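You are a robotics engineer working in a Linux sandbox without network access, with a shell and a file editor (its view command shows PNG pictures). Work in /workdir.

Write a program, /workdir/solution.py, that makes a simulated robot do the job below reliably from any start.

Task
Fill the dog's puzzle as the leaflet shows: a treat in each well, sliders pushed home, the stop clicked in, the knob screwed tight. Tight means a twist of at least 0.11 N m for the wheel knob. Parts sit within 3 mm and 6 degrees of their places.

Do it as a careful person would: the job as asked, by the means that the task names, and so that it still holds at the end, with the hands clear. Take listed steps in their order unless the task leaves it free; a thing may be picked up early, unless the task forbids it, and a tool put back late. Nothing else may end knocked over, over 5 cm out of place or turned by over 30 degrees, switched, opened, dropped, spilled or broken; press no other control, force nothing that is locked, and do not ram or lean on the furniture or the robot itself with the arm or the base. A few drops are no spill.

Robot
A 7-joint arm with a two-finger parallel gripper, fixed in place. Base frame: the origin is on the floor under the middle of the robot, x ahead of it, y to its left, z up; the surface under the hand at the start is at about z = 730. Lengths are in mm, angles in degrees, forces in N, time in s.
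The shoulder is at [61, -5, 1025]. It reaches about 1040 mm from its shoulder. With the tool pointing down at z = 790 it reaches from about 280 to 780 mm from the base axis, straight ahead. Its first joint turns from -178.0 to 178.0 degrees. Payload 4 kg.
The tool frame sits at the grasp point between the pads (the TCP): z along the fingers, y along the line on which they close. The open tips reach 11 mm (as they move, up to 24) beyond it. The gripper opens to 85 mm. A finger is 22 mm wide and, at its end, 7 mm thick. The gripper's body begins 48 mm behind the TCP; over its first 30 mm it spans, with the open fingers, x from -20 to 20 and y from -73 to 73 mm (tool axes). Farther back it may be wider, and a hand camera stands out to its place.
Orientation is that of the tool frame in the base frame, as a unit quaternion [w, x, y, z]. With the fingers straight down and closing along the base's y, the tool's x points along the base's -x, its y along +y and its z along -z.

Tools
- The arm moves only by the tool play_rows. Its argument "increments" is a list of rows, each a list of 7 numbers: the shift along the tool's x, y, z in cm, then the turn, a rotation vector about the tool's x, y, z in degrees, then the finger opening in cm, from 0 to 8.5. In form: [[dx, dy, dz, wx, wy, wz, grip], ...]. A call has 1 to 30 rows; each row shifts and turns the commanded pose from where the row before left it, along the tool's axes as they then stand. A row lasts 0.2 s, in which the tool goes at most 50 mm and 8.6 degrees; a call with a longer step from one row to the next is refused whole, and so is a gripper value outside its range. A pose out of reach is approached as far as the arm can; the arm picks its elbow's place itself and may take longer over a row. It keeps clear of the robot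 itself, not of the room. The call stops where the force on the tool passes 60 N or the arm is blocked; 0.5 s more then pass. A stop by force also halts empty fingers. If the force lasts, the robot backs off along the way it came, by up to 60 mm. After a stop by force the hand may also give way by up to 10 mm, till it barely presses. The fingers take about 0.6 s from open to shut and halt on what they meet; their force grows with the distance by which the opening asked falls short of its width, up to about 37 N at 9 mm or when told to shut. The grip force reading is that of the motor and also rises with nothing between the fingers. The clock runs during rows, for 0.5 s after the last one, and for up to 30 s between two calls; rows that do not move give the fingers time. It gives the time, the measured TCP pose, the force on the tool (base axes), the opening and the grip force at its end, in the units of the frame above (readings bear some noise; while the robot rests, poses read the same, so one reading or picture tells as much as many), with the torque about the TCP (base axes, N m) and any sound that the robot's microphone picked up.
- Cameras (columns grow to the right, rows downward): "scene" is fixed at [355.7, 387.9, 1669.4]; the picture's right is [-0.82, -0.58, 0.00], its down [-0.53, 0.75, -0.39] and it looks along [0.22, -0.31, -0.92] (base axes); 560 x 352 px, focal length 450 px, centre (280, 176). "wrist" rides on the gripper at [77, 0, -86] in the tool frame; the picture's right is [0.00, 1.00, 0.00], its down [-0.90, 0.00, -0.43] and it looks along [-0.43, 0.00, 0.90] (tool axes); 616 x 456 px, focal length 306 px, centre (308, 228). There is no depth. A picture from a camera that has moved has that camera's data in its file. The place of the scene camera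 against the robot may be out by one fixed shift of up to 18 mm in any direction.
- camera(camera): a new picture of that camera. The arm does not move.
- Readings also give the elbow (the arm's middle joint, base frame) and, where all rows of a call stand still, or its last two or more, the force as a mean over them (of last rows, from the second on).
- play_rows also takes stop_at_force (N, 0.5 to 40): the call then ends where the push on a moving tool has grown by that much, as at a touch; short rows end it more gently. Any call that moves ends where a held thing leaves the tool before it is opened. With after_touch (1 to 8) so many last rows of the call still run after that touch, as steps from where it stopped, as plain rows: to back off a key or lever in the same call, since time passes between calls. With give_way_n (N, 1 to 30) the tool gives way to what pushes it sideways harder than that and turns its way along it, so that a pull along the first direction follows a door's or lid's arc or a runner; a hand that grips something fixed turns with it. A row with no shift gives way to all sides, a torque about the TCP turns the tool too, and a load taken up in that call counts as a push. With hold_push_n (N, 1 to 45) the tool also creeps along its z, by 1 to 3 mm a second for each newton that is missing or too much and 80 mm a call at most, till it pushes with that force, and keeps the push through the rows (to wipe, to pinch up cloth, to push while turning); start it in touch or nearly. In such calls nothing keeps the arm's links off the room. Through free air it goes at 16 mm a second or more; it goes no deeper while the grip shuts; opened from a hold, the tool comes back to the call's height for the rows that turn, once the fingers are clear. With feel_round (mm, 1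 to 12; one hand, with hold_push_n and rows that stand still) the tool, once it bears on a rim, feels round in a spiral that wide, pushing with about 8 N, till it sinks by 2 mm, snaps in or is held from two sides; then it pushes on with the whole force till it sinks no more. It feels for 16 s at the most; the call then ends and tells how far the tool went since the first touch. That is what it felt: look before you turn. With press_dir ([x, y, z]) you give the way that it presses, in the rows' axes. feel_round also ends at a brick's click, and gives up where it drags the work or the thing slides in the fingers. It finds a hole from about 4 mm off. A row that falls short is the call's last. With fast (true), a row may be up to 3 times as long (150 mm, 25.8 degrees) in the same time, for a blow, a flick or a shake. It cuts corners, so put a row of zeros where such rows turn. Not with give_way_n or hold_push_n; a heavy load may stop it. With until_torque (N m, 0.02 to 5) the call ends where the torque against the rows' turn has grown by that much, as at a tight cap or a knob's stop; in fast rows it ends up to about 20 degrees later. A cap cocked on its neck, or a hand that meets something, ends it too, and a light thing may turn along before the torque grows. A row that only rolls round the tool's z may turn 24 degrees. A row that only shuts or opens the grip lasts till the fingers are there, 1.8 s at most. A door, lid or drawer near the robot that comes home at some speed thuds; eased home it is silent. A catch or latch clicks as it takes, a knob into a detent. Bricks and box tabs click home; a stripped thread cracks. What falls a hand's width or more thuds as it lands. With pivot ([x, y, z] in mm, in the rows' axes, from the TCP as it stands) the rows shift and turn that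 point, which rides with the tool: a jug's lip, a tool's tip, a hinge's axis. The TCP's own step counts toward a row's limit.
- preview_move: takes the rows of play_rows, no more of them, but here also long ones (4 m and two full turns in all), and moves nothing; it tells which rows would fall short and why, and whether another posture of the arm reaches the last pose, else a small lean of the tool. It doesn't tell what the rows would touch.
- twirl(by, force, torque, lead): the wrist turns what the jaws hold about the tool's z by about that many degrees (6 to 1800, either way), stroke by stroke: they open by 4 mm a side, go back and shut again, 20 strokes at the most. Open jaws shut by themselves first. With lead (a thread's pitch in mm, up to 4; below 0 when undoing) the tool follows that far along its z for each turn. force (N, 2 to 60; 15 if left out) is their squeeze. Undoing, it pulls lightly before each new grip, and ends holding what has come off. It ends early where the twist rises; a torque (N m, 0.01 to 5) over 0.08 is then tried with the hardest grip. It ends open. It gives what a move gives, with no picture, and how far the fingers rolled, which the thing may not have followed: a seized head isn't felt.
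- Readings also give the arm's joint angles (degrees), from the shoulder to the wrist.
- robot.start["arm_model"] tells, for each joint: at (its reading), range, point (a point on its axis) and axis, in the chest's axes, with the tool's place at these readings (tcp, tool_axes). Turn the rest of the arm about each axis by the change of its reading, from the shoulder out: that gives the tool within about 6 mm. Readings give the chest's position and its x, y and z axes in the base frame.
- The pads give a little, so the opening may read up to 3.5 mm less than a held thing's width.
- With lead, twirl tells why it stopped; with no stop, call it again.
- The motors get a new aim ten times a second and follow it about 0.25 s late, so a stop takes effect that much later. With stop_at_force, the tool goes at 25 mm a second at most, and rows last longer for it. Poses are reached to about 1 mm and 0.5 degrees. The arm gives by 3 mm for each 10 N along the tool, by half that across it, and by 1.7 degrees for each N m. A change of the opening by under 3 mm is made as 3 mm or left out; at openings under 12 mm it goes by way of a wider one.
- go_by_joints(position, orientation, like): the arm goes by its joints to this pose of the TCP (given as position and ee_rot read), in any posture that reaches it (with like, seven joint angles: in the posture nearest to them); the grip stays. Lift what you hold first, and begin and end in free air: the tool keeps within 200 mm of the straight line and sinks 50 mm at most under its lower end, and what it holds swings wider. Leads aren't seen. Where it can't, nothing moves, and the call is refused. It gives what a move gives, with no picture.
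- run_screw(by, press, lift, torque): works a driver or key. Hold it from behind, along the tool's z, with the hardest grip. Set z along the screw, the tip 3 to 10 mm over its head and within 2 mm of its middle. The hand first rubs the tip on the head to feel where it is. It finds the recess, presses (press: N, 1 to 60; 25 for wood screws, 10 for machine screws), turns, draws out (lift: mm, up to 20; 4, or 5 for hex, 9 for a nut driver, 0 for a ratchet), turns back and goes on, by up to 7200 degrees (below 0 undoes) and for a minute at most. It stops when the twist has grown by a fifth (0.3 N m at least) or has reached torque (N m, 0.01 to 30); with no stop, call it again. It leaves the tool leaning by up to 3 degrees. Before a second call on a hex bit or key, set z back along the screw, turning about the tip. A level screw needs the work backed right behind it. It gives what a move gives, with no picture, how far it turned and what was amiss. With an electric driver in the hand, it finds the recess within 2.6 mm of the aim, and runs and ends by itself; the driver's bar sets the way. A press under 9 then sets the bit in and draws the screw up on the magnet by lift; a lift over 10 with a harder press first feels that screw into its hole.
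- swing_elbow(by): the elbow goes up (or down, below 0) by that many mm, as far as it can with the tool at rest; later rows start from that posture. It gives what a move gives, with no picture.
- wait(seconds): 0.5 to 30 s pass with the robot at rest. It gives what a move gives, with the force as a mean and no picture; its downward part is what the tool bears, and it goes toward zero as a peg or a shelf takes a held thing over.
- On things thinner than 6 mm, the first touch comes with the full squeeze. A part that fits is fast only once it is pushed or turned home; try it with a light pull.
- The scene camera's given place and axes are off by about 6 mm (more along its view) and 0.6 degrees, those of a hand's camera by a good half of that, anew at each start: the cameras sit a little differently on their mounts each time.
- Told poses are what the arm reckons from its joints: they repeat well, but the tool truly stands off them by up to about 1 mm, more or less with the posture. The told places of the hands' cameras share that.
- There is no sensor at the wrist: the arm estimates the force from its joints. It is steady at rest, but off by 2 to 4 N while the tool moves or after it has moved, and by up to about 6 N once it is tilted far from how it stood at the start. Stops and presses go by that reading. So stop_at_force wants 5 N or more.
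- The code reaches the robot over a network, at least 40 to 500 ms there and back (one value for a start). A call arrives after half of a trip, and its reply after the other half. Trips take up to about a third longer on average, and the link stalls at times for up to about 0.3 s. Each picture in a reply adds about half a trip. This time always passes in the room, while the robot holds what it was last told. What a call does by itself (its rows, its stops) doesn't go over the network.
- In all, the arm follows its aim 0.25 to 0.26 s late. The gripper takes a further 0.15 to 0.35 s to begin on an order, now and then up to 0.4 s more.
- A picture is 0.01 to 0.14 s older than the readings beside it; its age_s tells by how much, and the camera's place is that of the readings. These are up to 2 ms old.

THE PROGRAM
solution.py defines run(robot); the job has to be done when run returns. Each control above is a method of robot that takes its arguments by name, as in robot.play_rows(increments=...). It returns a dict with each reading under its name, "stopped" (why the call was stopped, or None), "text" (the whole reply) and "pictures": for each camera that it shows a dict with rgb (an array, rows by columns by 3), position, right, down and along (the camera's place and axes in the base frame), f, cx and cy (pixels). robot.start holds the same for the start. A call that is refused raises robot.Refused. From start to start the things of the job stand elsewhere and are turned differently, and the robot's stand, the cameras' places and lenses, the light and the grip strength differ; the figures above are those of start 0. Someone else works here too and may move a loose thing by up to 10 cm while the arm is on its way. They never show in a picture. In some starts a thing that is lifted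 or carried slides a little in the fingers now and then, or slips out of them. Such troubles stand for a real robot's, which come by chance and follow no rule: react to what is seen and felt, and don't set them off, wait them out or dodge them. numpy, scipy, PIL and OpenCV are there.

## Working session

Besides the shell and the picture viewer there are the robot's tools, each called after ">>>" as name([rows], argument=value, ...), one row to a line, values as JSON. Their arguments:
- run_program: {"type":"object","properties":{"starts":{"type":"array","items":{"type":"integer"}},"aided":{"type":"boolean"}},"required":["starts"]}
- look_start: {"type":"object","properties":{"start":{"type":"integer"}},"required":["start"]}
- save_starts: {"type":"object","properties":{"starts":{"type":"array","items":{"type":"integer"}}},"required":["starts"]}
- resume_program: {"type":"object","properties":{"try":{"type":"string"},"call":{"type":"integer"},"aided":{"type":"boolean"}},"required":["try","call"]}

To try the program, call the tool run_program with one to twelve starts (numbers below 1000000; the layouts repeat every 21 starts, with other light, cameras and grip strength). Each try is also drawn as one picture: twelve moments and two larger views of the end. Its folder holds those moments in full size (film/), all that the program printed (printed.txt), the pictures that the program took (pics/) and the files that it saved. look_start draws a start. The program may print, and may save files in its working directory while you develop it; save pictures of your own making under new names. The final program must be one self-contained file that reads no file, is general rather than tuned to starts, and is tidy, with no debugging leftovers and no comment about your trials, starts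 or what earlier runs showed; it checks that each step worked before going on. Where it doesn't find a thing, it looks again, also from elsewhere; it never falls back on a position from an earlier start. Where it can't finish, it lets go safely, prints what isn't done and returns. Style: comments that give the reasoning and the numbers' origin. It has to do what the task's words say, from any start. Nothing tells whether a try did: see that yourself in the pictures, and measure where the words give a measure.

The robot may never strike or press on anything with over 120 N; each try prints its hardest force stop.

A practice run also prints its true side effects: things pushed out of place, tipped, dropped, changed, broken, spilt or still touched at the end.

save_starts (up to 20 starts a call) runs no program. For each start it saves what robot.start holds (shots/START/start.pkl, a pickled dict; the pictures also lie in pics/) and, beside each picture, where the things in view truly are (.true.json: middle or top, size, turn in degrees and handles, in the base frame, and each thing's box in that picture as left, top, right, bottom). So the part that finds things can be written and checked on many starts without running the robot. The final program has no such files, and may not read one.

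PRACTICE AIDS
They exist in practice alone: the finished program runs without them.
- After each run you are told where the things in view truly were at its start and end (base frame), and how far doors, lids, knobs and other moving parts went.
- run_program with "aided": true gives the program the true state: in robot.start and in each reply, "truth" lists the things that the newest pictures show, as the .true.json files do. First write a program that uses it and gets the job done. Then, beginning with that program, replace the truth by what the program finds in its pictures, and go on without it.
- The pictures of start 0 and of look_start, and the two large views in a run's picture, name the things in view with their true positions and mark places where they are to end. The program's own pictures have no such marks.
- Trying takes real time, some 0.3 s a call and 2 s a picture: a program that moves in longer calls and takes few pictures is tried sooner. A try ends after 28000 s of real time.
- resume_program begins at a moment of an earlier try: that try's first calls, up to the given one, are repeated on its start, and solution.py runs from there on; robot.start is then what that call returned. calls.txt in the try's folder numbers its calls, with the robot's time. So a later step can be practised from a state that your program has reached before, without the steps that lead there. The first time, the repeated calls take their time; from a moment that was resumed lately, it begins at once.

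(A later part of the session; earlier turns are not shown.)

```bash
cd /workdir; cat dev/p5_job.py
```

```text
# ---------------------------------------------------------------------------------- the job

SURVEY_Z = 1040.0       # the tips pass 35 mm over the leaflet
HOVER = 75.0            # from this far over a grasp, the camera sees the part clear of the fingers
SPARE_GAP = 16.0        # the fingers come down 8 mm clear of a part on either side


class Trouble(Exception):
    """Something is not as expected; it calls for another look and another try."""


class Job:
    def __init__(self, robot):
        self.robot = robot
        self.arm = Arm(robot)
        self.table = Table()
        self.held = None            # the part between the fingers, in the tool frame
        DBG["job"] = self  # DBG

    # ------------------------------------------------------------------------------ looking

    def guess_board(self):
        """Roughly where the board is: the largest teal patch in the scene camera's picture."""
        view = View(self.robot.camera(camera="scene")["pictures"]["scene"])
        DBG["calls"] += 1  # DBG
        _, _, stats, centres = cv2.connectedComponentsWithStats(np.uint8(view.coloured((170, 195), 0.4)))
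        for index in np.argsort(-stats[1:, cv2.CC_STAT_AREA]) + 1:
            point = view.on_level(centres[index], TABLE_Z + BOARD_HEIGHT)
            if point is not None and 300 < point[0] < 900 and abs(point[1]) < 500:
                return point
        return np.array([600.0, 0.0, TABLE_Z + BOARD_HEIGHT])

    def seek_board(self, view):
        """The board anywhere in a view, judged by the edges that the fitted parts leave bare."""
        pose, score = find_board(view, TABLE_Z + BOARD_HEIGHT)
        if pose is None or not self.table.fitted:
            return pose, score
        hiding = [Part(part.kind, pose @ part.pose) for part in self.table.fitted] + self.in_hand()
        return fit_board(view.without(hiding), pose, 4)

    def view_from(self, position, yaw):
        arm = self.arm
        arm.move(*map(arm.eased, arm.way(arm.aim, hand_pose(position, yaw), 38)), gap=85, rest=1)
        return arm.look()

    def survey(self, shift=(0, 0)):
        """Looks over the whole table from both sides and finds the board and the loose parts."""
        arm, table = self.arm, self.table
        first = table.board is None
        middle = self.guess_board() if first else table.board[:3, 3]
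        say("guess", middle.round())  # DBG
        x = np.clip(middle[0] - 40, 480, 580) + shift[0]
        side = 1 if arm.roll(arm.pose) > 0 else -1
        stops = [((x, middle[1] + shift[1] + way * y, SURVEY_Z), 180 + 90 * side * way)
                 for way in (1, -1) for y in (-250, 0, 250)]
        arm.move(arm.eased(raised(arm.aim, SURVEY_Z - arm.aim[2, 3])))
        if first:
            arm.jump(hand_pose(*stops[0]))
        views = [self.view_from(*stop) for stop in stops]
        found = [(view, *self.seek_board(view)) for view in views]
        say("boards", [(fmt(p), round(s, 2)) for _, p, s in found if p is not None])  # DBG
        _, board, score = max(found, key=lambda item: item[2])
        if score < 0.5:
            raise Trouble("the board is not to be seen")
        table.board = frame((*board[:2, 3], TABLE_Z + BOARD_HEIGHT), yaw_of(board))
        if first:
            self.calibrate([(view, pose) for view, pose, score in found
                            if score > 0.5 and apart(pose, board) < 30
                            and abs(wrapped(yaw_of(pose) - yaw_of(board))) < 10], views)
        table.loose = []
        for kind in KINDS:
            parts = [part for part in agreed(views, kind, TABLE_Z) if not table.under_board(part.pose)]
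            parts += [part for part in agreed(views, kind, table.board[2, 3]) if table.under_board(part.pose)
                      and all(apart(part.pose, other.pose) > 15 for other in table.on_board())]
            say(kind.name, [(fmt(p.pose), round(p.score, 2)) for p in parts])  # DBG
            table.loose += parts[:kind.count - sum(part.kind is kind for part in table.fitted)]
        table.mark_out()

    def calibrate(self, sightings, views):
        """Adds close views of the board from three sides and finds the camera's mounting error."""
        arm, table = self.arm, self.table
        side = 1 if arm.roll(arm.pose) > 0 else -1
        spot = np.array([min(table.board[0, 3] - 30, 620), table.board[1, 3], SURVEY_Z])
        arm.move(*arm.way(arm.aim, hand_pose(spot, 180 + 90 * side), 38))
        for turn in (90 * side, 0, -90 * side):
            views.append(self.view_from((*spot[:2], 890), 180 + turn))
            pose, score = fit(views[-1], BOARD, table.board, (20, 20, 5, 0.5, 0.5, 10), 15)
            if score > 0.5:
                sightings.append((views[-1], pose))
        table.board, scores = calibrate(sightings, arm.eye)
        say("calibrated", fmt(table.board), np.round(scores, 2), dif(np.eye(4), arm.eye.error))  # DBG

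    def in_hand(self):
        return [Part(self.held.kind, self.arm.pose @ self.held.pose)] if self.held else []

    def check_board(self, view):
        """Finds the board anew in a close view: the arm's reckoning differs from place to place."""
        table = self.table
        pose, score = fit_board(view.without(table.on_board() + self.in_hand()), table.board, 4)
        say("  board", round(score, 2), dif(table.board, pose))  # DBG
        if score < 0.6:
            raise Trouble("the board is not where it was")
        table.board = pose

    def see_held(self, view):
        """How far the part seems to sit off its place between the pads, and how well it is seen.

        Its distance from the camera is told only by its size, too roughly; so this is the shift
        across the line of sight.
        """
        kind = self.held.kind
        pose, score = fit(view, kind, view.tool @ self.held.pose,
                          (4, 0.3, 4, 0, 0, 10 if kind is WHEEL else 0), 5, view.tool[:3, :3])
        sight = apply(self.held.pose, UP * kind.height / 2) - (inverse(view.tool) @ view.camera)[:3, 3]
        across = np.cross((0, 1, 0), sight) / np.linalg.norm(sight)
        say("  raw", (inverse(view.tool) @ pose - self.held.pose)[:3, 3].round(1), dif(self.held.pose, inverse(view.tool) @ pose).split("r")[1])  # DBG
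        return (inverse(view.tool) @ pose - self.held.pose)[:3, 3] @ across, score

    def check_held(self, view):
        shift, score = self.see_held(view)
        say("  held", round(score, 2), round(shift - self.first_shift, 1), "first", round(self.first_shift, 1))  # DBG
        if score < 0.55 or abs(shift - self.first_shift) > 2:
            raise Trouble(f"the {self.held.kind.name} has slid in the fingers")

    # ------------------------------------------------------------------------------ moving

    def cross(self, goal, gap=None):
        """Goes over to a pose: up, across as low as is safe, and down."""
        arm, spheres = self.arm, hand_spheres(max(gap or 0, self.arm.gap))
        if self.held:
            corners = apply(self.held.pose, self.held.kind.corners)
            spheres = np.vstack([spheres, np.c_[corners, np.zeros(len(corners))]])
        # Loose things may have been moved, so the way leads over the tallest, the 46 mm peg.
        floor, margin = (TABLE_Z + 56, 10) if self.held else (TABLE_Z + 90, 20)
        poses, heights = [arm.aim] + arm.way(arm.aim, goal, 25 if self.held else 38), []
        for pose, least in zip(poses, np.linspace(arm.aim[2, 3], goal[2, 3], len(poses))):
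            rise = floor - (apply(pose, spheres[:, :3])[:, 2] - spheres[:, 3]).min()
            while self.table.clearance(raised(pose, rise), spheres) < margin and pose[2, 3] + rise < SURVEY_Z:
                rise += 4
            heights.append(max(pose[2, 3] + rise, least))
        heights = [max(heights[max(index - 1, 0):index + 2]) for index in range(len(poses))]
        poses = [arm.eased(raised(pose, height - pose[2, 3])) for pose, height in zip(poses, heights)]
        stopped = arm.move(poses[0], step=20) or arm.move(*poses[1:], arm.eased(goal), gap=gap, rest=1)
        if stopped:
            raise Trouble(stopped)

    def stances(self, kind, pose, lean, height, but=None):
        """The costs of the hand's headings on a part at `pose`, for those that are clear and in reach."""
        arm, spheres, costs = self.arm, hand_spheres(kind.width + SPARE_GAP), {}
        for heading in kind.headings:
            hand = grasp_pose(kind, pose[:3, 3], yaw_of(pose) + heading, lean)
            if arm.reaches(raised(hand, height)):
                room = self.table.clearance(hand, spheres, but, above=pose[2, 3] + kind.tips - 0.5)
                roll = arm.roll(hand)
                if room > 0:
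                    costs[heading] = (max(20 - room, 0) ** 2 / 4 + max(abs(roll) - 120, 0) / 3
                                      + 3 * max(np.linalg.norm(arm.wrist(hand)) + 14 - REACH, 0)
                                      + abs(roll - arm.roll(arm.pose)) / 30)
        return costs

    def plan(self, part, places):
        """The hand's heading and lean for taking a part, such that it can set it in its places."""
        kind, options = part.kind, []
        for lean in (0,) if kind is KNOB and places else (0, 4, -4, 8, -8, 12, 16, 20, 25, 30):
            penalty = 20 + 3 * abs(lean) if lean else 0
            if options and min(options)[0] < penalty:
                break
            there = [self.stances(kind, place, lean, 30) for place in places] or [{0: 0}]
            for heading, cost in self.stances(kind, part.pose, lean, 30, part).items():
                options += [(cost + penalty + onward + misturn(kind, other - heading), heading, lean)
                            for other, onward in there[0].items() if other in there[-1]]
        say("  plan", np.round(min(options), 1) if options else None)  # DBG
        return min(options)[1:] if options else None

    def take(self, kind, places):
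        """Picks up a part of this kind, in a way that suits its places."""
        arm, table = self.arm, self.table
        parts = [part for part in table.loose if part.kind is kind]
        if not parts:
            raise Trouble(f"no {kind.name} is to be seen")
        part = min(parts, key=lambda candidate: apart(candidate.pose, places[0]))
        plan = self.plan(part, places)
        if not plan:
            # Too far off for the grasp that its place calls for: fetch it nearer first.
            if kind is SLIDER and not self.plan(part, []):
                part.kind = SLIDER_ENDWISE
            self.pick(part, self.plan(part, []))
            part = self.set_down()
            part.kind = kind
            plan = self.plan(part, places)
        self.pick(part, plan)

    def hover(self, part, plan):
        if not plan:
            raise Trouble(f"the hand can't get at the {part.kind.name}")
        grasp = grasp_pose(part.kind, part.pose[:3, 3], yaw_of(part.pose) + plan[0], plan[1])
        self.cross(raised(grasp, HOVER), part.kind.width + SPARE_GAP)

    def pick(self, part, plan):
        """Grips a loose part after a last look from right over it: it may have been moved."""
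        kind = part.kind
        self.hover(part, plan)
        near = [found for found in find_upright(self.arm.look(), kind, part.pose[2, 3])
                if apart(found.pose, part.pose) < 8]
        turned = wrapped(yaw_of(near[0].pose) - yaw_of(part.pose), kind.period or 360) if near else 0
        if not near or (kind.period and abs(turned) > 15):
            raise Trouble(f"the {kind.name} is not where it was")
        say("  seen", fmt(near[0].pose), round(near[0].score, 2), dif(part.pose, near[0].pose))  # DBG
        part.pose = frame(near[0].pose[:3, 3], yaw_of(part.pose) + (turned if kind.period else 0))
        self.grip(part, plan)
        self.table.loose.remove(part)
        self.origin = part.pose
        self.first_shift, _ = self.see_held(self.arm.look())

    def regrip(self, kind, pose, place):
        """Grips a part on the board again, to bring it from `pose` to `place`."""
        part = Part(kind, self.table.board @ pose)
        plan = self.plan(part, [self.table.board @ place])
        self.hover(part, plan)
        self.grip(part, plan)

    def grip(self, part, plan):
        arm, kind = self.arm, part.kind
        heading, self.lean = plan
        grasp = grasp_pose(kind, part.pose[:3, 3], yaw_of(part.pose) + heading, self.lean)
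        arm.move(raised(grasp, kind.height - kind.tips + 8))
        if arm.feel(grasp, step=5):
            raise Trouble(f"the fingers met something on the way down to the {kind.name}")
        arm.move(gap=kind.width - (5 if kind is TREAT else 10), rest=2)
        if abs(arm.width - kind.width + 1) > 3.5:
            raise Trouble(f"the fingers did not close on the {kind.name}")
        # The pads push the part into their middle, and square a slider up.
        squared = frame(part.pose[:3, 3], yaw_of(arm.pose) - heading) if kind.period == 180 else part.pose
        self.held = Part(kind, inverse(arm.pose) @ squared)
        self.held.pose[1, 3] = 0

    def seat_hand(self, place):
        """How to turn the held part against its place so that the hand stands best. Gives that turn."""
        kind = self.held.kind
        now = yaw_of(self.arm.pose) - yaw_of(self.arm.pose @ self.held.pose)
        options = [(cost + misturn(kind, heading - now), wrapped(heading - now))
                   for heading, cost in self.stances(kind, place, self.lean, 30).items()]
        if not options:
            raise Trouble(f"the hand can't get at the place of the {kind.name}")
        turn = min(options)[1]
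        if kind.period and not misturn(kind, turn):
            turn -= wrapped(turn, kind.period)
        return frame(yaw=turn)

    def bring(self, seat, rim):
        """Carries the part to just over the `rim` of its seat, which is given in the board's frame.

        Gives the hand's pose with the part seated.
        """
        arm, table = self.arm, self.table
        seat = seat @ self.seat_hand(table.board @ seat)
        self.cross(raised(table.board @ seat @ inverse(self.held.pose), rim + 14))
        view = arm.look()
        self.check_held(view)
        self.check_board(view)
        hand = table.board @ seat @ inverse(self.held.pose)
        arm.move(raised(hand, rim + 5), step=10, rest=1)
        say("  off", dif(raised(hand, rim + 5), arm.pose))  # DBG
        return hand

    def lower(self, hand):
        """Lowers the part to its seat, feeling for the way in where it lands on a rim."""
        arm = self.arm
        arm.feel(raised(hand, -4))
        say("  lowered", dif(hand, arm.pose))  # DBG
        if arm.pose[2, 3] > hand[2, 3] + 4:
            arm.move(rest=3, hold_push_n=10, feel_round=3)
            say("  felt", dif(hand, arm.pose))  # DBG
        if arm.pose[2, 3] > hand[2, 3] + 4:
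            raise Trouble(f"the {self.held.kind.name} does not go into its place")

    def let_go(self, by=10):
        arm = self.arm
        arm.move(arm.pose, gap=arm.width + by, rest=2)
        self.held = None
        arm.move(arm.eased(raised(arm.aim, HOVER)), step=20, rest=1)

    def set_down(self):
        """Sets the held part on the nearest free spot of the table that is in easy reach."""
        arm, table, kind = self.arm, self.table, self.held.kind
        for spot in sorted(table.free_spots(kind.radius), key=lambda pose: apart(pose, arm.pose)):
            spot = spot @ frame(yaw=yaw_of(arm.pose @ self.held.pose))
            if (arm.reaches(hand_pose(spot[:3, 3] + UP * 100, 180), spare=20)
                    and self.stances(kind, spot, self.lean, 30)):
                break
        else:
            spot = self.origin
        hand = spot @ self.seat_hand(spot) @ inverse(self.held.pose)
        self.cross(raised(hand, 20))
        arm.feel(raised(hand, -8), step=3)
        part = Part(kind, frame(spot[:3, 3], yaw_of(arm.pose @ self.held.pose)))
        self.let_go(SPARE_GAP)
        table.loose.append(part)
        return part

    def seated(self, shape, seat, reach=4):
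        """Looks at a part that was just let go. Gives its pose in the board's frame."""
        table, view = self.table, self.arm.look()
        self.check_board(view.without([Part(shape, table.board @ seat)]))
        place = table.board @ seat
        if shape is WHEEL:
            found = find_upright(view, WHEEL, place[2, 3]) or [Part(WHEEL, place)]
        else:
            view = view.without([part for part in table.on_board() if part.kind is SLIDER])
            found = [fit_upright(view, shape, place, reach, view.mask(shape))]
        say("  confirm", shape.name, round(found[0].score, 2), dif(place, found[0].pose))  # DBG
        if found[0].score < 0.4:
            raise Trouble(f"the {shape.name} is not in its place")
        return inverse(table.board) @ found[0].pose

    def confirm(self, kind, seat, shape=None):
        if apart(self.seated(shape or kind, seat), seat) > 3:
            raise Trouble(f"the {kind.name} is off its place")
        self.table.fitted.append(Part(kind, seat))

    def holds_treat(self, view, well):
        """Whether a fifth of a well's mouth shows a treat's colour; a treat is half as large."""
        mouth = Kind("well", 1, [ring(WELL_RADIUS - 1)], None, "", 0, 0)
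        inside = view.mask(TREAT)[silhouette(view, mouth, self.table.board @ frame((*well, 0)))]
        say("  well", well, inside.size, inside.mean().round(2) if inside.size else None)  # DBG
        return inside.size > 100 and inside.mean() > 0.2

    # ------------------------------------------------------------------------------ the steps

    def fill_well(self, well):
        """The fingers don't fit into a well, so they let go 2 mm over its rim, or over the track's."""
        rim = TRACK_HEIGHT if well[0] == TRACK_X else 0
        seat = frame((*well, rim + 2 - TREAT.tips))
        self.take(TREAT, [self.table.board @ seat])
        self.arm.feel(self.bring(seat, TREAT.tips), step=3)
        self.let_go(8)
        view = self.arm.look()
        self.check_board(view)
        if not self.holds_treat(view, well):
            raise Trouble("the treat is not in its well")
        self.table.fitted.append(Part(TREAT, frame((*well, -WELL_DEPTH))))

    def fit_slider(self, home):
        arm, table = self.arm, self.table
        seat, end = frame(BAY), frame((TRACK_X, home, 0))
        self.take(SLIDER, [table.board @ seat, table.board @ end])
        self.lower(self.bring(seat, TRACK_HEIGHT))
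        for _ in range(3):
            start, along = arm.pose, table.board[:3, 1]
            travel = home - apply(inverse(table.board), self.in_hand()[0].pose[:3, 3])[1]
            arm.feel(frame(along * (travel - 2)) @ start, step=4)
            # The last push aims 4 mm past the home, which the arm's give turns into about 6 N.
            if apart(arm.pose, start) > travel - 8:
                arm.move(frame(along * (travel + 4)) @ start, step=2, rest=1, pressing=True)
            reached = apply(inverse(table.board), self.in_hand()[0].pose[:3, 3])[1]
            say("  slid", round(reached - home, 1), arm.force)  # DBG
            self.let_go()
            pose = self.seated(SLIDER_IN_TRACK, frame((TRACK_X, min(reached, home), 0)))
            if apart(pose, end) < 1.8:
                table.fitted.append(Part(SLIDER, end))
                return
            self.regrip(SLIDER, frame((TRACK_X, pose[1, 3], 0)), end)
        self.let_go()
        raise Trouble("the slider does not go home")

    def fit_stop(self):
        """Presses ever harder till the stop is heard to snap in; 4 mm more make about 7 N more."""
        arm, seat = self.arm, frame(BAY)
        self.take(STOP, [self.table.board @ seat])
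        hand = self.bring(seat, TRACK_HEIGHT)
        clicked = False
        for depth in range(0, 45, 4):
            stopped = arm.move(raised(hand, -depth), step=2.5, rest=2, pressing=True)
            clicked = arm.heard("snap", "click")
            say("  pressed", depth, arm.force, dif(hand, arm.pose))  # DBG
            if clicked or stopped or arm.force[2] > 47:
                break
        arm.move(arm.pose, step=5, rest=1)
        if not clicked:
            raise Trouble("the stop did not click in")
        self.let_go()
        self.confirm(STOP, seat)

    def fit_peg(self):
        seat = frame(PEG_SEAT)
        self.take(PEG, [self.table.board @ seat])
        self.lower(self.bring(seat, -PEG_SEAT[2]))
        self.let_go()
        self.confirm(PEG, seat, PEG_IN_SEAT)

    def fit_wheel(self):
        """Sets the wheel on the post, then turns it till its window faces the track."""
        table, seat = self.table, frame(POST)
        self.take(WHEEL, [table.board @ seat])
        self.lower(self.bring(seat, POST_HEIGHT))
        for _ in range(4):
            self.turn_wheel()
            self.let_go()
            pose = self.seated(WHEEL, seat)
            if apart(pose, seat) > 3:
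                raise Trouble("the wheel is not on its post")
            if abs(yaw_of(pose)) < 2.5:
                table.fitted.append(Part(WHEEL, seat))
                return
            self.regrip(WHEEL, pose, seat)
        self.let_go()
        raise Trouble("the wheel's window does not face the track")

    def turn_wheel(self):
        """Turns the held wheel on its post. Its hub may have rolled between the pads meanwhile."""
        arm, place = self.arm, self.table.board @ frame(POST)
        wheel, score = fit(arm.look(), WHEEL, self.in_hand()[0].pose, (3, 3, 1, 0, 0, 10), 7)
        say("  turn", round(score, 2), dif(self.in_hand()[0].pose, wheel), dif(place, wheel))  # DBG
        if score > 0.6:
            self.held.pose = inverse(arm.pose) @ wheel
        goal = place @ self.seat_hand(place) @ inverse(self.held.pose)
        angle = arm.roll(goal) - arm.roll(arm.pose)
        pivot = frame(self.in_hand()[0].pose[:3, 3])
        if abs(angle) > 1:
            arm.move(*[raised(pivot @ frame(yaw=turn) @ inverse(pivot) @ arm.pose, 1)
                       for turn in np.linspace(0, angle, int(abs(angle) / 5) + 2)], rest=1)

    def fit_knob(self):
        arm, seat = self.arm, frame((*POST[:2], WHEEL.height + 1))
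        self.take(KNOB, [self.table.board @ seat])
        hand = self.bring(seat, POST_HEIGHT - WHEEL.height)
        arm.feel(raised(hand, -4))
        say("  lowered", dif(hand, arm.pose))  # DBG
        self.held = None
        for _ in range(5):
            arm.note(self.robot.twirl(by=1800, force=20, torque=0.17, lead=1.25))
            say("  twirled", dif(hand, arm.pose))  # DBG
            if arm.reply["stopped"]:
                break
        tight = "torque asked for" in (arm.reply["stopped"] or "") and arm.pose[2, 3] < hand[2, 3] + 4.5
        arm.gap = arm.width
        self.let_go(0)
        self.confirm(KNOB, seat)
        if not tight:
            raise Trouble("the knob is not tight")
        for torque in (0.24, 0.32, 0.45):  # DBG
            arm.move(raised(arm.pose, -HOVER)); arm.note(self.robot.twirl(by=20, force=20, torque=torque, lead=1.25)); self.let_go(0); say("PROBE", torque); self.check_board(arm.look())  # DBG

    def recover(self):
        arm = self.arm
        arm.move(rest=2)
        arm.look()  # DBG
        if self.held and arm.width > self.held.kind.width - 4:
            self.set_down()
        else:
            self.held = None
            arm.move(gap=arm.width + 10, rest=1)
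            arm.move(arm.eased(raised(arm.aim, 60)), rest=1); arm.look()  # DBG
        self.survey()


def misturn(kind, turn):
    """The cost of setting a part down turned: the wheel then has to be turned right on its post."""
    error = abs(wrapped(turn, kind.period)) if kind.period else 0
    return 0 if error < 8 else 60 + error / 10


def run(robot):
    job = Job(robot)
    steps = [(TREAT, job.fill_well, well) for well in WELLS] + [(SLIDER, job.fit_slider, home) for home in SLIDER_HOMES]
    steps += [(STOP, job.fit_stop), (PEG, job.fit_peg), (WHEEL, job.fit_wheel), (KNOB, job.fit_knob)]
    job.survey()
    for kind, step, *arguments in steps:
        for attempt in range(3):
            say("STEP", kind.name, arguments)  # DBG
            try:
                step(*arguments)
                break
            except Trouble as trouble:
                say("TROUBLE", trouble)  # DBG
                job.recover()
        else:
            return
```

```bash
cd /workdir; cat dev/p1_model.py dev/p2_vision.py
```

```text
"""Fills the dog puzzle in the leaflet's order: treats, sliders, stop, cover peg, wheel, knob.

Everything is found with the wrist camera, by fitting the outlines of simple models to the edges
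in its pictures. Lengths are in mm, angles in degrees, forces in N; poses are 4 x 4 matrices.
"""
import copy
from dataclasses import dataclass, replace

import cv2
import numpy as np
from scipy.spatial import ConvexHull
from scipy.spatial.transform import Rotation

# ---------------------------------------------------------------------------------- geometry

UP = np.array([0.0, 0.0, 1.0])


def frame(position=(0, 0, 0), yaw=0.0, turn=(0, 0, 0)):
    """The pose at `position`, turned by the rotation vector `turn` and then by `yaw` about z."""
    pose = np.eye(4)
    pose[:3, :3] = (Rotation.from_rotvec(UP * yaw, degrees=True)
                    * Rotation.from_rotvec(np.array(turn, float), degrees=True)).as_matrix()
    pose[:3, 3] = position
    return pose


def apply(pose, points):
    return np.asarray(points, float) @ pose[:3, :3].T + pose[:3, 3]


def inverse(pose):
    return np.linalg.inv(pose)


def raised(pose, height):
    return frame(UP * height) @ pose


def yaw_of(pose):
    """The heading of a pose, by its y axis, which stays level when the hand leans."""
    return float(np.degrees(np.arctan2(-pose[0, 1], pose[1, 1])))


def tilt_of(pose):
    return float(np.degrees(np.arccos(np.clip(pose[2, 2], -1, 1))))


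def wrapped(angle, period=360.0):
    return (angle + period / 2) % period - period / 2


def apart(a, b):
    """The level distance between two poses."""
    return float(np.linalg.norm(a[:2, 3] - b[:2, 3]))


def ring(radius, z=0.0, x=0.0, y=0.0, count=40):
    angle = np.arange(count) * 2 * np.pi / count
    return np.c_[x + radius * np.cos(angle), y + radius * np.sin(angle), np.full(count, float(z))]


def lathe(*profile):
    """The corners of a convex solid of revolution, from (radius, height) pairs."""
    return np.vstack([ring(radius, z) for radius, z in profile])


def block(*profile):
    """The corners of a convex block, from (half width, half length, height) triples."""
    return np.array([(sx * a, sy * b, z) for a, b, z in profile for sx in (-1, 1) for sy in (-1, 1)],
                    float)


# ---------------------------------------------------------------------------------- the puzzle
# All sizes were measured on the toy in calibrated close views. A part's frame lies in the middle
# of its foot. The board's lies in the middle of its top face, x toward the paw print's end and
# y along the track, the way the sliders are pushed.

TABLE_Z = 730.0                     # given by the task; the board's fit refines it
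BOARD_HALF = np.array([127.0, 82.0])
BOARD_HEIGHT = 30.0
WELLS = [(34.0, 51.5), (34.0, 15.0), (98.0, 30.0), (-66.0, 35.0), (-66.0, -35.0)]
WELL_RADIUS, WELL_DEPTH = 14.5, 22.0
PEG_SEAT, PEG_SEAT_RADIUS = (98.0, 30.0, -8.0), 20.7
TRACK_X, TRACK_HALF, TRACK_ENDS, TRACK_HEIGHT = 34.0, 25.5, (-68.0, 75.0), 10.0
BAY = (TRACK_X, -42.5, 0.0)         # the track's open end, 41 mm square, free of the lips
SLIDER_HOMES = (51.5, 15.5)         # 36 mm long sliders against the end wall at y = 70
POST, POST_HEIGHT = (-66.0, 0.0, 0.0), 31.0
PAW = [(98.2, -49.4, 9.5, 8.3), (93.3, -31.7, 3.8, 5.0), (103.1, -31.7, 3.8, 5.0),
       (84.2, -39.7, 3.8, 5.0), (112.2, -39.7, 3.8, 5.0)]    # ellipses: middle and half axes


@dataclass(eq=False)
class Kind:
    """A kind of part: its shape, its colour and where the fingers take it."""
    name: str
    count: int
    solids: list            # convex pieces, each as its corners
    hue: tuple              # range in degrees, or None for white
    tint: str               # the colour feature in which it stands out from table and board
    width: float            # between the pads
    tips: float             # height of the finger tips over the part's foot
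    period: float = 0.0     # the turn after which it looks the same; 0 for round parts
    headings: tuple = tuple(range(0, 360, 10))      # the hand's yaws on it
    windows: tuple = ()     # the upper rims of holes through it

    def __post_init__(self):
        self.corners = np.vstack(self.solids)
        self.height = self.corners[:, 2].max()
        self.radius = np.linalg.norm(self.corners[:, :2], axis=1).max()

    def outline(self, view, pose):
        """Points along the silhouette, 2.5 px apart, with their outward normals in the picture."""
        pieces = [Contour(view, pose, solid) for solid in self.solids]
        points, normals = [], []
        for piece in pieces:
            keep = np.ones(len(piece.points), bool)
            for other in pieces:
                if other is not piece:
                    keep &= other.outside(piece.pixels) > 0.3
            points.append(piece.points[keep])
            normals.append(piece.normals[keep])
        for rim in [Contour(view, pose, window) for window in self.windows]:
            keep = pieces[-1].outside(rim.pixels) > 1
            points.append(rim.points[keep])
            normals.append(-rim.normals[keep])
        return np.vstack(points), np.vstack(normals)


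TREAT = Kind("treat", 5, [lathe((9.3, 0), (10.5, 1.3), (10.5, 10.5), (9, 12))],
             (-15, 40), "warm", width=21, tips=4)
SLIDER = Kind("slider", 2, [block((20, 18, 0), (20, 18, 5)), block((16, 18, 5), (16, 18, 11)),
                            block((7, 13.5, 11), (7, 13.5, 26), (5, 11.5, 28))],
              (5, 42), "warm", width=14, tips=13.5, period=180, headings=(90, 270))
STOP = Kind("stop", 1, [lathe((18.5, 0), (20, 1.5), (20, 10.5), (18.5, 12)),
                        lathe((12.5, 12), (12.5, 26.5), (11, 28))],
            (240, 295), "purple", width=25, tips=14)
PEG = Kind("cover peg", 1, [lathe((19, 0), (20, 1), (20, 11), (12, 19)), lathe((12, 19), (12, 38)),
                            lathe((12.5, 38), (15, 41.5), (15, 43), (13, 46))],
           None, "light", width=30, tips=26)
WHEEL = Kind("wheel", 1, [lathe((53.8, 0), (53.8, 6)), lathe((16.5, 6), (16.5, 22))],
             (38, 68), "yellow", width=33, tips=12, period=360, windows=(ring(14, 6, x=35),))
KNOB = Kind("knob", 1, [lathe((16.4, 0), (16.4, 15), (14.5, 18))],
            (-20, 12), "red", width=32, tips=4)
SLIDER_ENDWISE = replace(SLIDER, width=27, headings=(0, 180))      # taken by its handle's ends
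# In the track, the lips hide a slider's flange, and what it is pushed against hides its front.
SLIDER_IN_TRACK = replace(SLIDER, solids=[
    np.vstack([block((16, 18, 9.5), (16, 18, 11)), [(-16, -18, 0), (16, -18, 0)]]), SLIDER.solids[2]])
PEG_IN_SEAT = replace(PEG, solids=[lathe((20, 8), (20, 11), (12, 19)), *PEG.solids[1:]])
KINDS = (TREAT, SLIDER, STOP, PEG, WHEEL, KNOB)


@dataclass(eq=False)
class Part:
    kind: Kind
    pose: np.ndarray
    score: float = 0.0      # the share of its outline that the picture bears out


class BoardShape:
    """The edges of the board's top face: its border, the wells' rims and the paw print."""
    tint = "teal"

    def __init__(self):
        points, normals = [], []
        for axis in (0, 1):
            along = np.arange(4 - BOARD_HALF[1 - axis], BOARD_HALF[1 - axis] - 3, 5.0)
            for side in (-1, 1):
                edge = np.zeros((len(along), 3))
                edge[:, axis], edge[:, 1 - axis] = side * BOARD_HALF[axis], along
                points.append(edge)
                normals.append(np.tile(np.eye(3)[axis] * side, (len(along), 1)))
        radii = [PEG_SEAT_RADIUS if well == PEG_SEAT[:2] else WELL_RADIUS for well in WELLS]
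        self.holes = [(*well, r, r) for well, r in zip(WELLS, radii)] + PAW
        for x, y, a, b in self.holes:
            circle = ring(1, count=int(a + b))
            points.append(circle * (a, b, 0) + (x, y, 0))
            normals.append(-circle * (b, a, 0) / max(a, b))
        self.points, self.normals = np.vstack(points), np.vstack(normals)

    def outline(self, view, pose):
        pixels = view.project(apply(pose, self.points))
        along = view.project(apply(pose, self.points + 0.1 * np.cross(self.normals, UP))) - pixels
        normals = np.c_[along[:, 1], -along[:, 0]] / np.linalg.norm(along, axis=1)[:, None]
        outward = view.project(apply(pose, self.points + 0.1 * self.normals)) - pixels
        return self.points, normals * np.sign((outward * normals).sum(1))[:, None]

    def template(self, yaw, cell):
        """A plan of the board: 1 on its top, below 0 in the wells, on the paw and round it."""
        steps = np.arange(-165, 165.1, cell)
        plan = np.stack([*np.meshgrid(steps, steps), np.zeros((len(steps),) * 2)], -1)
        local = apply(frame(yaw=-yaw), plan)[..., :2]
        beyond = (abs(local) - BOARD_HALF).max(-1)
        values = np.where(beyond < 0, 1.0, np.where(beyond < 20, -1.0, 0.0))
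        for x, y, a, b in self.holes:
            values[np.linalg.norm((local - (x, y)) / (a, b), axis=-1) < 1] = -2
        return values.astype(np.float32)


BOARD = BoardShape()


# ---------------------------------------------------------------------------------- vision

def tip_reach(gap):
    """How far the finger tips stand beyond the TCP: they swing on 57 mm links, from 11 to 24 mm."""
    return np.sqrt(57.0 ** 2 - (gap / 2 - 5.3) ** 2) - 32.6


class Eye:
    """What is known of the wrist camera: where it sits on the hand, and how far off that is."""

    def __init__(self):
        self.mounts = []
        self.error = np.eye(4)      # its true pose in its told frame, found by calibration

    def mount(self):
        """The told place on the hand, averaged: the arm creeps between reading and picture."""
        mean = np.mean(self.mounts, axis=0)
        mean[:3, :3] = Rotation.from_matrix(mean[:3, :3]).as_matrix()
        return mean


class View:
    """One picture with its camera, white-balanced on the grey table."""

    def __init__(self, picture, eye=None, tool=None, gap=None):
        self.eye = eye or Eye()
        self.told = frame(picture["position"])
        self.told[:3, :3] = Rotation.from_matrix(
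            np.c_[picture["right"], picture["down"], picture["along"]]).as_matrix()
        self.focal = picture["f"]
        self.centre = np.array([picture["cx"], picture["cy"]]) - 0.5
        rgb = picture["rgb"].astype(np.float32)
        self.size = np.array(rgb.shape[1::-1])
        self.clear = np.ones(rgb.shape[:2], np.uint8)
        if tool is not None:
            self.eye.mounts.append(inverse(tool) @ self.told)
            self.tool = self.told @ inverse(self.eye.mount())
            self.mask_fingers(gap)
        top = rgb.max(2)
        grey = rgb[(top - rgb.min(2) < 0.28 * top) & (top > 60) & (top < 235) & (self.clear > 0)]
        if len(grey) > 5000:
            rgb /= np.median(grey / grey.mean(1, keepdims=True), axis=0)
        self.rgb = cv2.GaussianBlur(rgb, (0, 0), 0.7)
        self.hsv = cv2.cvtColor(self.rgb / 255, cv2.COLOR_RGB2HSV)
        red, green, blue = self.rgb.transpose(2, 0, 1)
        total = red + green + blue + 40     # shares of the total don't change in the shade
        self.tints = {"teal": (green + blue) / 2 - red, "yellow": (red + green) / 2 - blue,
                      "warm": 300 * (red - blue) / total, "red": 300 * (red - green) / total,
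                      "purple": 400 * (blue - green) / total, "light": 100 * np.log(total)}

    @property
    def camera(self):
        return self.told @ self.eye.error

    def project(self, points):
        local = apply(inverse(self.camera), points)
        return self.focal * local[..., :2] / np.maximum(local[..., 2:], 1.0) + self.centre

    def on_level(self, pixel, z):
        """Where the ray through a pixel meets the level z; None if it runs too flat."""
        ray = self.camera[:3, :3] @ np.r_[(np.asarray(pixel) - self.centre) / self.focal, 1]
        if ray[2] > -0.3 * np.linalg.norm(ray):
            return None
        return self.camera[:3, 3] + ray * (z - self.camera[2, 3]) / ray[2]

    def scale(self, point):
        """Pixels to a millimetre at a point."""
        return self.focal / max(apply(inverse(self.camera), point)[2], 1.0)

    def mask_fingers(self, gap):
        """Strikes out the pads, their backs and the links, each as a box a little too large."""
        half, tip = gap / 2, tip_reach(gap)
        for side in (-1, 1):
            for x, inner, outer, low, high in ((11.5, half, half + 8, tip, tip - 40),
                                               (9, half + 5, half + 17, tip - 2, tip - 40),
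                                               (20, half, half + 22, tip - 36, -70),
                                               (10, half + 5, 75, tip - 36, -70)):
                box = [(sx * x, side * y, z) for sx in (-1, 1) for y in (inner, outer)
                       for z in (low, high)]
                pixels = self.project(apply(self.tool, box))
                cv2.fillConvexPoly(self.clear, cv2.convexHull(np.int32(np.round(pixels))), 0)
        self.clear = cv2.erode(self.clear, np.ones((5, 5), np.uint8))

    def without(self, parts):
        """The same view with these parts struck out, 5 px too large."""
        view = copy.copy(self)
        for part in parts:
            hidden = cv2.dilate(np.uint8(silhouette(self, part.kind, part.pose)), np.ones((11, 11)))
            view.clear = view.clear & (1 - hidden)
        return view

    def sample(self, image, pixels, outside=np.nan):
        pixels = np.float32(pixels if pixels.ndim == 3 else pixels[None])
        return cv2.remap(image, pixels[..., 0], pixels[..., 1], cv2.INTER_LINEAR,
                         borderValue=(outside,) * 3)

    def shows(self, pixels):
        return self.sample(self.clear, pixels, 0)[0] > 0

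    def coloured(self, hue, saturation=0.23):
        within = (self.hsv[..., 0] - hue[0]) % 360 < hue[1] - hue[0]
        return within & (self.hsv[..., 1] > saturation) & (self.hsv[..., 2] > 0.08) & (self.clear > 0)

    def mask(self, kind):
        """The pixels in a part's colour. White is what is clearly lighter than its surroundings."""
        if kind.hue:
            return self.coloured(kind.hue)
        value = self.hsv[..., 2]
        small = cv2.resize(np.uint8(np.clip(value * 200, 0, 255)), None, fx=0.125, fy=0.125,
                           interpolation=cv2.INTER_AREA)
        around = cv2.resize(cv2.medianBlur(small, 19), tuple(self.size)) / 200
        return (value > 1.17 * around) & (self.hsv[..., 1] < 0.2) & (self.clear > 0)


class Contour:
    """The outline of a convex solid in a picture, sampled every 2.5 px."""

    def __init__(self, view, pose, corners):
        pixels = view.project(apply(pose, corners))
        order = cv2.convexHull(pixels.astype(np.float32), returnPoints=False)[:, 0]
        corners, self.polygon = corners[order], pixels[order]
        sides = np.roll(self.polygon, -1, 0) - self.polygon
        lengths = np.maximum(np.linalg.norm(sides, axis=1), 1e-9)
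        self.side_normals = np.c_[sides[:, 1], -sides[:, 0]] / lengths[:, None]
        ends = np.cumsum(lengths)
        count = int(np.clip(ends[-1] / 2.5, 24, 200))
        at = (np.arange(count) + 0.5) * ends[-1] / count
        side = np.searchsorted(ends, at)
        share = (1 - (ends[side] - at) / lengths[side])[:, None]
        self.points = corners[side] * (1 - share) + np.roll(corners, -1, 0)[side] * share
        self.pixels = self.polygon[side] + sides[side] * share
        self.normals = self.side_normals[side]

    def outside(self, pixels):
        """How many pixels outside the outline these lie; below 0 inside."""
        return ((pixels[:, None] - self.polygon) * self.side_normals).sum(2).max(1)


@dataclass
class Matches:
    """Model points and the edges that were found for them in one view."""
    view: View
    points: np.ndarray
    normals: np.ndarray
    edges: np.ndarray
    sought: int

    def errors(self, pose):
        return ((self.view.project(apply(pose, self.points)) - self.edges) * self.normals).sum(1)

    def score(self, pose):
        """The share of the outline in view that lies on an edge; scraps of an outline count as 0.

        Blur lets the light table eat into dark sides, so edges may lie a little farther inside.
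        """
        close = abs(self.errors(pose) - 0.35) < 1.4
        return float(close.sum() / self.sought) if self.sought >= 16 else 0.0


def match(view, shape, pose, reach):
    """Seeks the steepest fall of the shape's tint within `reach` px across its outline."""
    points, normals = shape.outline(view, pose)
    pixels = view.project(apply(pose, points))
    seen = view.shows(pixels)
    points, normals, pixels = points[seen], normals[seen], pixels[seen]
    if not seen.any():
        return Matches(view, points, normals, pixels, 0)
    steps = np.arange(-np.ceil(reach) - 1, np.ceil(reach) + 1.1, 0.5)
    lines = pixels[:, None] + steps[None, :, None] * normals[:, None]
    values = view.sample(view.tints[shape.tint], lines)
    falls = np.nan_to_num(values[:, :-2] - values[:, 2:]) * view.sample(view.clear, lines, 0)[:, 1:-1]
    if shape.tint == "light":       # white in the shade can be darker than the table
        falls = np.maximum(falls, -0.6 * falls)
    steps = steps[1:-1]
    best = np.argmax(falls[:, 1:-1] / (1 + (steps[1:-1] / reach) ** 2), axis=1) + 1
    before, peak, after = (falls[np.arange(len(best)), best + k] for k in (-1, 0, 1))
    shift = np.clip(0.25 * (before - after) / np.minimum(before - 2 * peak + after, -1e-6), -0.5, 0.5)
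    found = peak > 5                # grain alone gives falls of about 2 a pixel
    edges = pixels + (steps[best] + shift)[:, None] * normals
    return Matches(view, points[found], normals[found], edges[found], len(points))


def adjust(matches, pose, moved, slack, axes, softness, eye=None):
    """Gauss-Newton steps that lay the model on its edges, with Cauchy weights against strays.

    `slack` says how far the pose may plausibly shift along and turn about `axes` (0 holds it),
    and `moved` keeps how much of that is used up. With `eye`, the camera's error is fitted too.
    """
    scales = np.r_[slack[:3], np.radians(slack[3:]), [5.0] * 3, [0.015] * 3][:len(moved)]
    for _ in range(4):
        normal, pull = np.eye(len(moved)), -moved
        for m in matches:
            camera = m.view.camera
            world = apply(pose, m.points)
            local = apply(inverse(camera), world)
            slope = np.c_[m.normals, -(m.normals * local[:, :2]).sum(1) / local[:, 2]]
            slope *= m.view.focal / local[:, 2:]
            push = slope @ camera[:3, :3].T
            rows = np.c_[push @ axes, np.cross(world - pose[:3, 3], push) @ axes,
                         -slope, -np.cross(local, slope)][:, :len(moved)] * scales
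            errors = m.errors(pose)
            weights = 1 / (softness ** 2 + errors ** 2)
            normal += rows.T @ (rows * weights[:, None])
            pull = pull - rows.T @ (errors * weights)
        step = np.linalg.solve(normal, pull)
        moved += step
        step = step * scales
        pose = pose.copy()
        pose[:3, :3] = Rotation.from_rotvec(axes @ step[3:6]).as_matrix() @ pose[:3, :3]
        pose[:3, 3] += axes @ step[:3]
        if eye:
            eye.error = eye.error @ frame(step[6:9], turn=np.degrees(step[9:]))
    return pose


def fit(view, shape, pose, slack, reach, axes=np.eye(3)):
    """Refines a pose that is off by up to `reach` mm. Gives the pose and its score."""
    moved = np.zeros(6)
    reach = max(reach * view.scale(pose[:3, 3]), 3.0)
    for pixels in (reach, 0.6 * reach, max(0.3 * reach, 2.5), 2.0, 2.0):
        matches = match(view, shape, pose, pixels)
        pose = adjust([matches], pose, moved, np.array(slack, float), axes, max(0.5, pixels / 4))
    return pose, matches.score(pose)


def fit_board(view, pose, reach):
    return fit(view, BOARD, pose, (20, 20, 1, 0.05, 0.05, 10), reach)


def find_board(view, level):
    """The board anywhere in a view, by matching its plan at all headings. Gives pose and score."""
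    teal = view.coloured((165, 200), 0.2)
    middle = view.on_level(view.centre, level)
    if teal.sum() < 1500 or middle is None:
        return None, 0.0
    tint = view.tints["teal"]
    top = teal & (tint > 0.45 * np.percentile(tint[teal], 80))      # not the shaded sides and wells
    covered = ~teal & (view.hsv[..., 1] > 0.3)                      # by a part, perhaps
    evidence = np.float32(np.where(top, 1, np.where(covered, 0, -1)) * view.clear)
    cell = 5.0
    steps = np.arange(-600, 600.1, cell)
    grid = np.stack([*np.meshgrid(steps, steps), np.zeros((len(steps),) * 2)], -1) + middle
    plan = view.sample(evidence, view.project(grid), 0)
    best = (-np.inf,)
    for yaw in range(0, 360, 4):
        template = BOARD.template(yaw, cell)
        _, value, _, (column, row) = cv2.minMaxLoc(cv2.matchTemplate(plan, template, cv2.TM_CCORR))
        best = max(best, (value, yaw, row + len(template) // 2, column + len(template) // 2))
    _, yaw, row, column = best
    loose = (20, 20, 5, 0.5, 0.5, 10)       # the camera may not be calibrated yet
    return max((fit(view, BOARD, frame(grid[row, column], yaw + flip), loose, 12) for flip in (0, 180)),
               key=lambda found: found[1])


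def calibrate(sightings, eye):
    """Finds the camera's mounting error from (view, board pose) pairs with the hand turned about.

    Gives the board's pose and the score of each view.
    """
    matches = [match(view, BOARD, pose, 2.0) for view, pose in sightings]
    board, moved = frame(sightings[-1][1][:3, 3], yaw_of(sightings[-1][1])), np.zeros(12)
    board[2, 3] = TABLE_Z + BOARD_HEIGHT
    slack = np.array([30, 30, 0.1, 0, 0, 10])
    for softness in (10, 4, 1.5, 0.5):
        board = adjust(matches, board, moved, slack, np.eye(3), softness, eye)
    for _ in range(2):
        matches = [match(view, BOARD, board, 2.0) for view, _ in sightings]
        board = adjust(matches, board, moved, slack, np.eye(3), 0.5, eye)
    return board, [m.score(board) for m in matches]


def silhouette(view, kind, pose):
    area = np.zeros(view.clear.shape, np.uint8)
    for value, solids in ((1, kind.solids), (0, kind.windows)):
        for solid in solids:
            pixels = np.int32(np.round(view.project(apply(pose, solid))))
            cv2.fillConvexPoly(area, cv2.convexHull(pixels), value)
    return (area & view.clear) > 0


def fit_upright(view, kind, pose, reach, mask):
    """Fits a part that stands on a known level; it has to be of its colour, too."""
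    pose, score = fit(view, kind, pose, (20, 20, 0, 0, 0, 30 if kind.period else 0), reach)
    inside = mask[silhouette(view, kind, pose)]
    filled = inside.size and inside.mean() > (0.6 if kind.hue else 0.3)
    return Part(kind, pose, score if filled else 0.0)


def blobs(view, kind, mask, level):
    """The places of the patches in `mask` that are about as large as such a part."""
    _, _, stats, centres = cv2.connectedComponentsWithStats(np.uint8(mask), connectivity=4)
    for area, centre in zip(stats[1:, cv2.CC_STAT_AREA], centres[1:]):
        # Of the white peg, only the head may stand out from the table.
        for height in [kind.corners[:, 2].mean()] + [kind.height] * (kind.hue is None):
            point = view.on_level(centre, level + height) if area > 30 else None
            if point is not None:
                pose = frame((*point[:2], level))
                if 0.25 < area / max(silhouette(view, kind, pose).sum(), 1) < 1.9:
                    yield pose


def find_upright(view, kind, level):
    """All parts of a kind that stand on a level in this view."""
    mask, parts = view.mask(kind), []
    for pose in blobs(view, kind, mask, level):
        starts = [pose @ frame(yaw=yaw) for yaw in np.arange(0, kind.period or 1, 30)]
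        if kind.windows:            # only the heading with the least yellow in the window
            starts = [max(starts, key=lambda start: mask[silhouette(view, kind, start)].sum())]
        reach = np.clip(0.3 * kind.radius, 4, 10)
        parts += [fit_upright(view, kind, start, reach, mask) for start in starts]
    return distinct([part for part in parts if part.score > 0.65])


def distinct(parts):
    """The best fit at each place, best first."""
    kept = []
    for part in sorted(parts, key=lambda found: -found.score):
        if all(apart(part.pose, other.pose) > part.kind.radius for other in kept):
            kept.append(part)
    return kept
```

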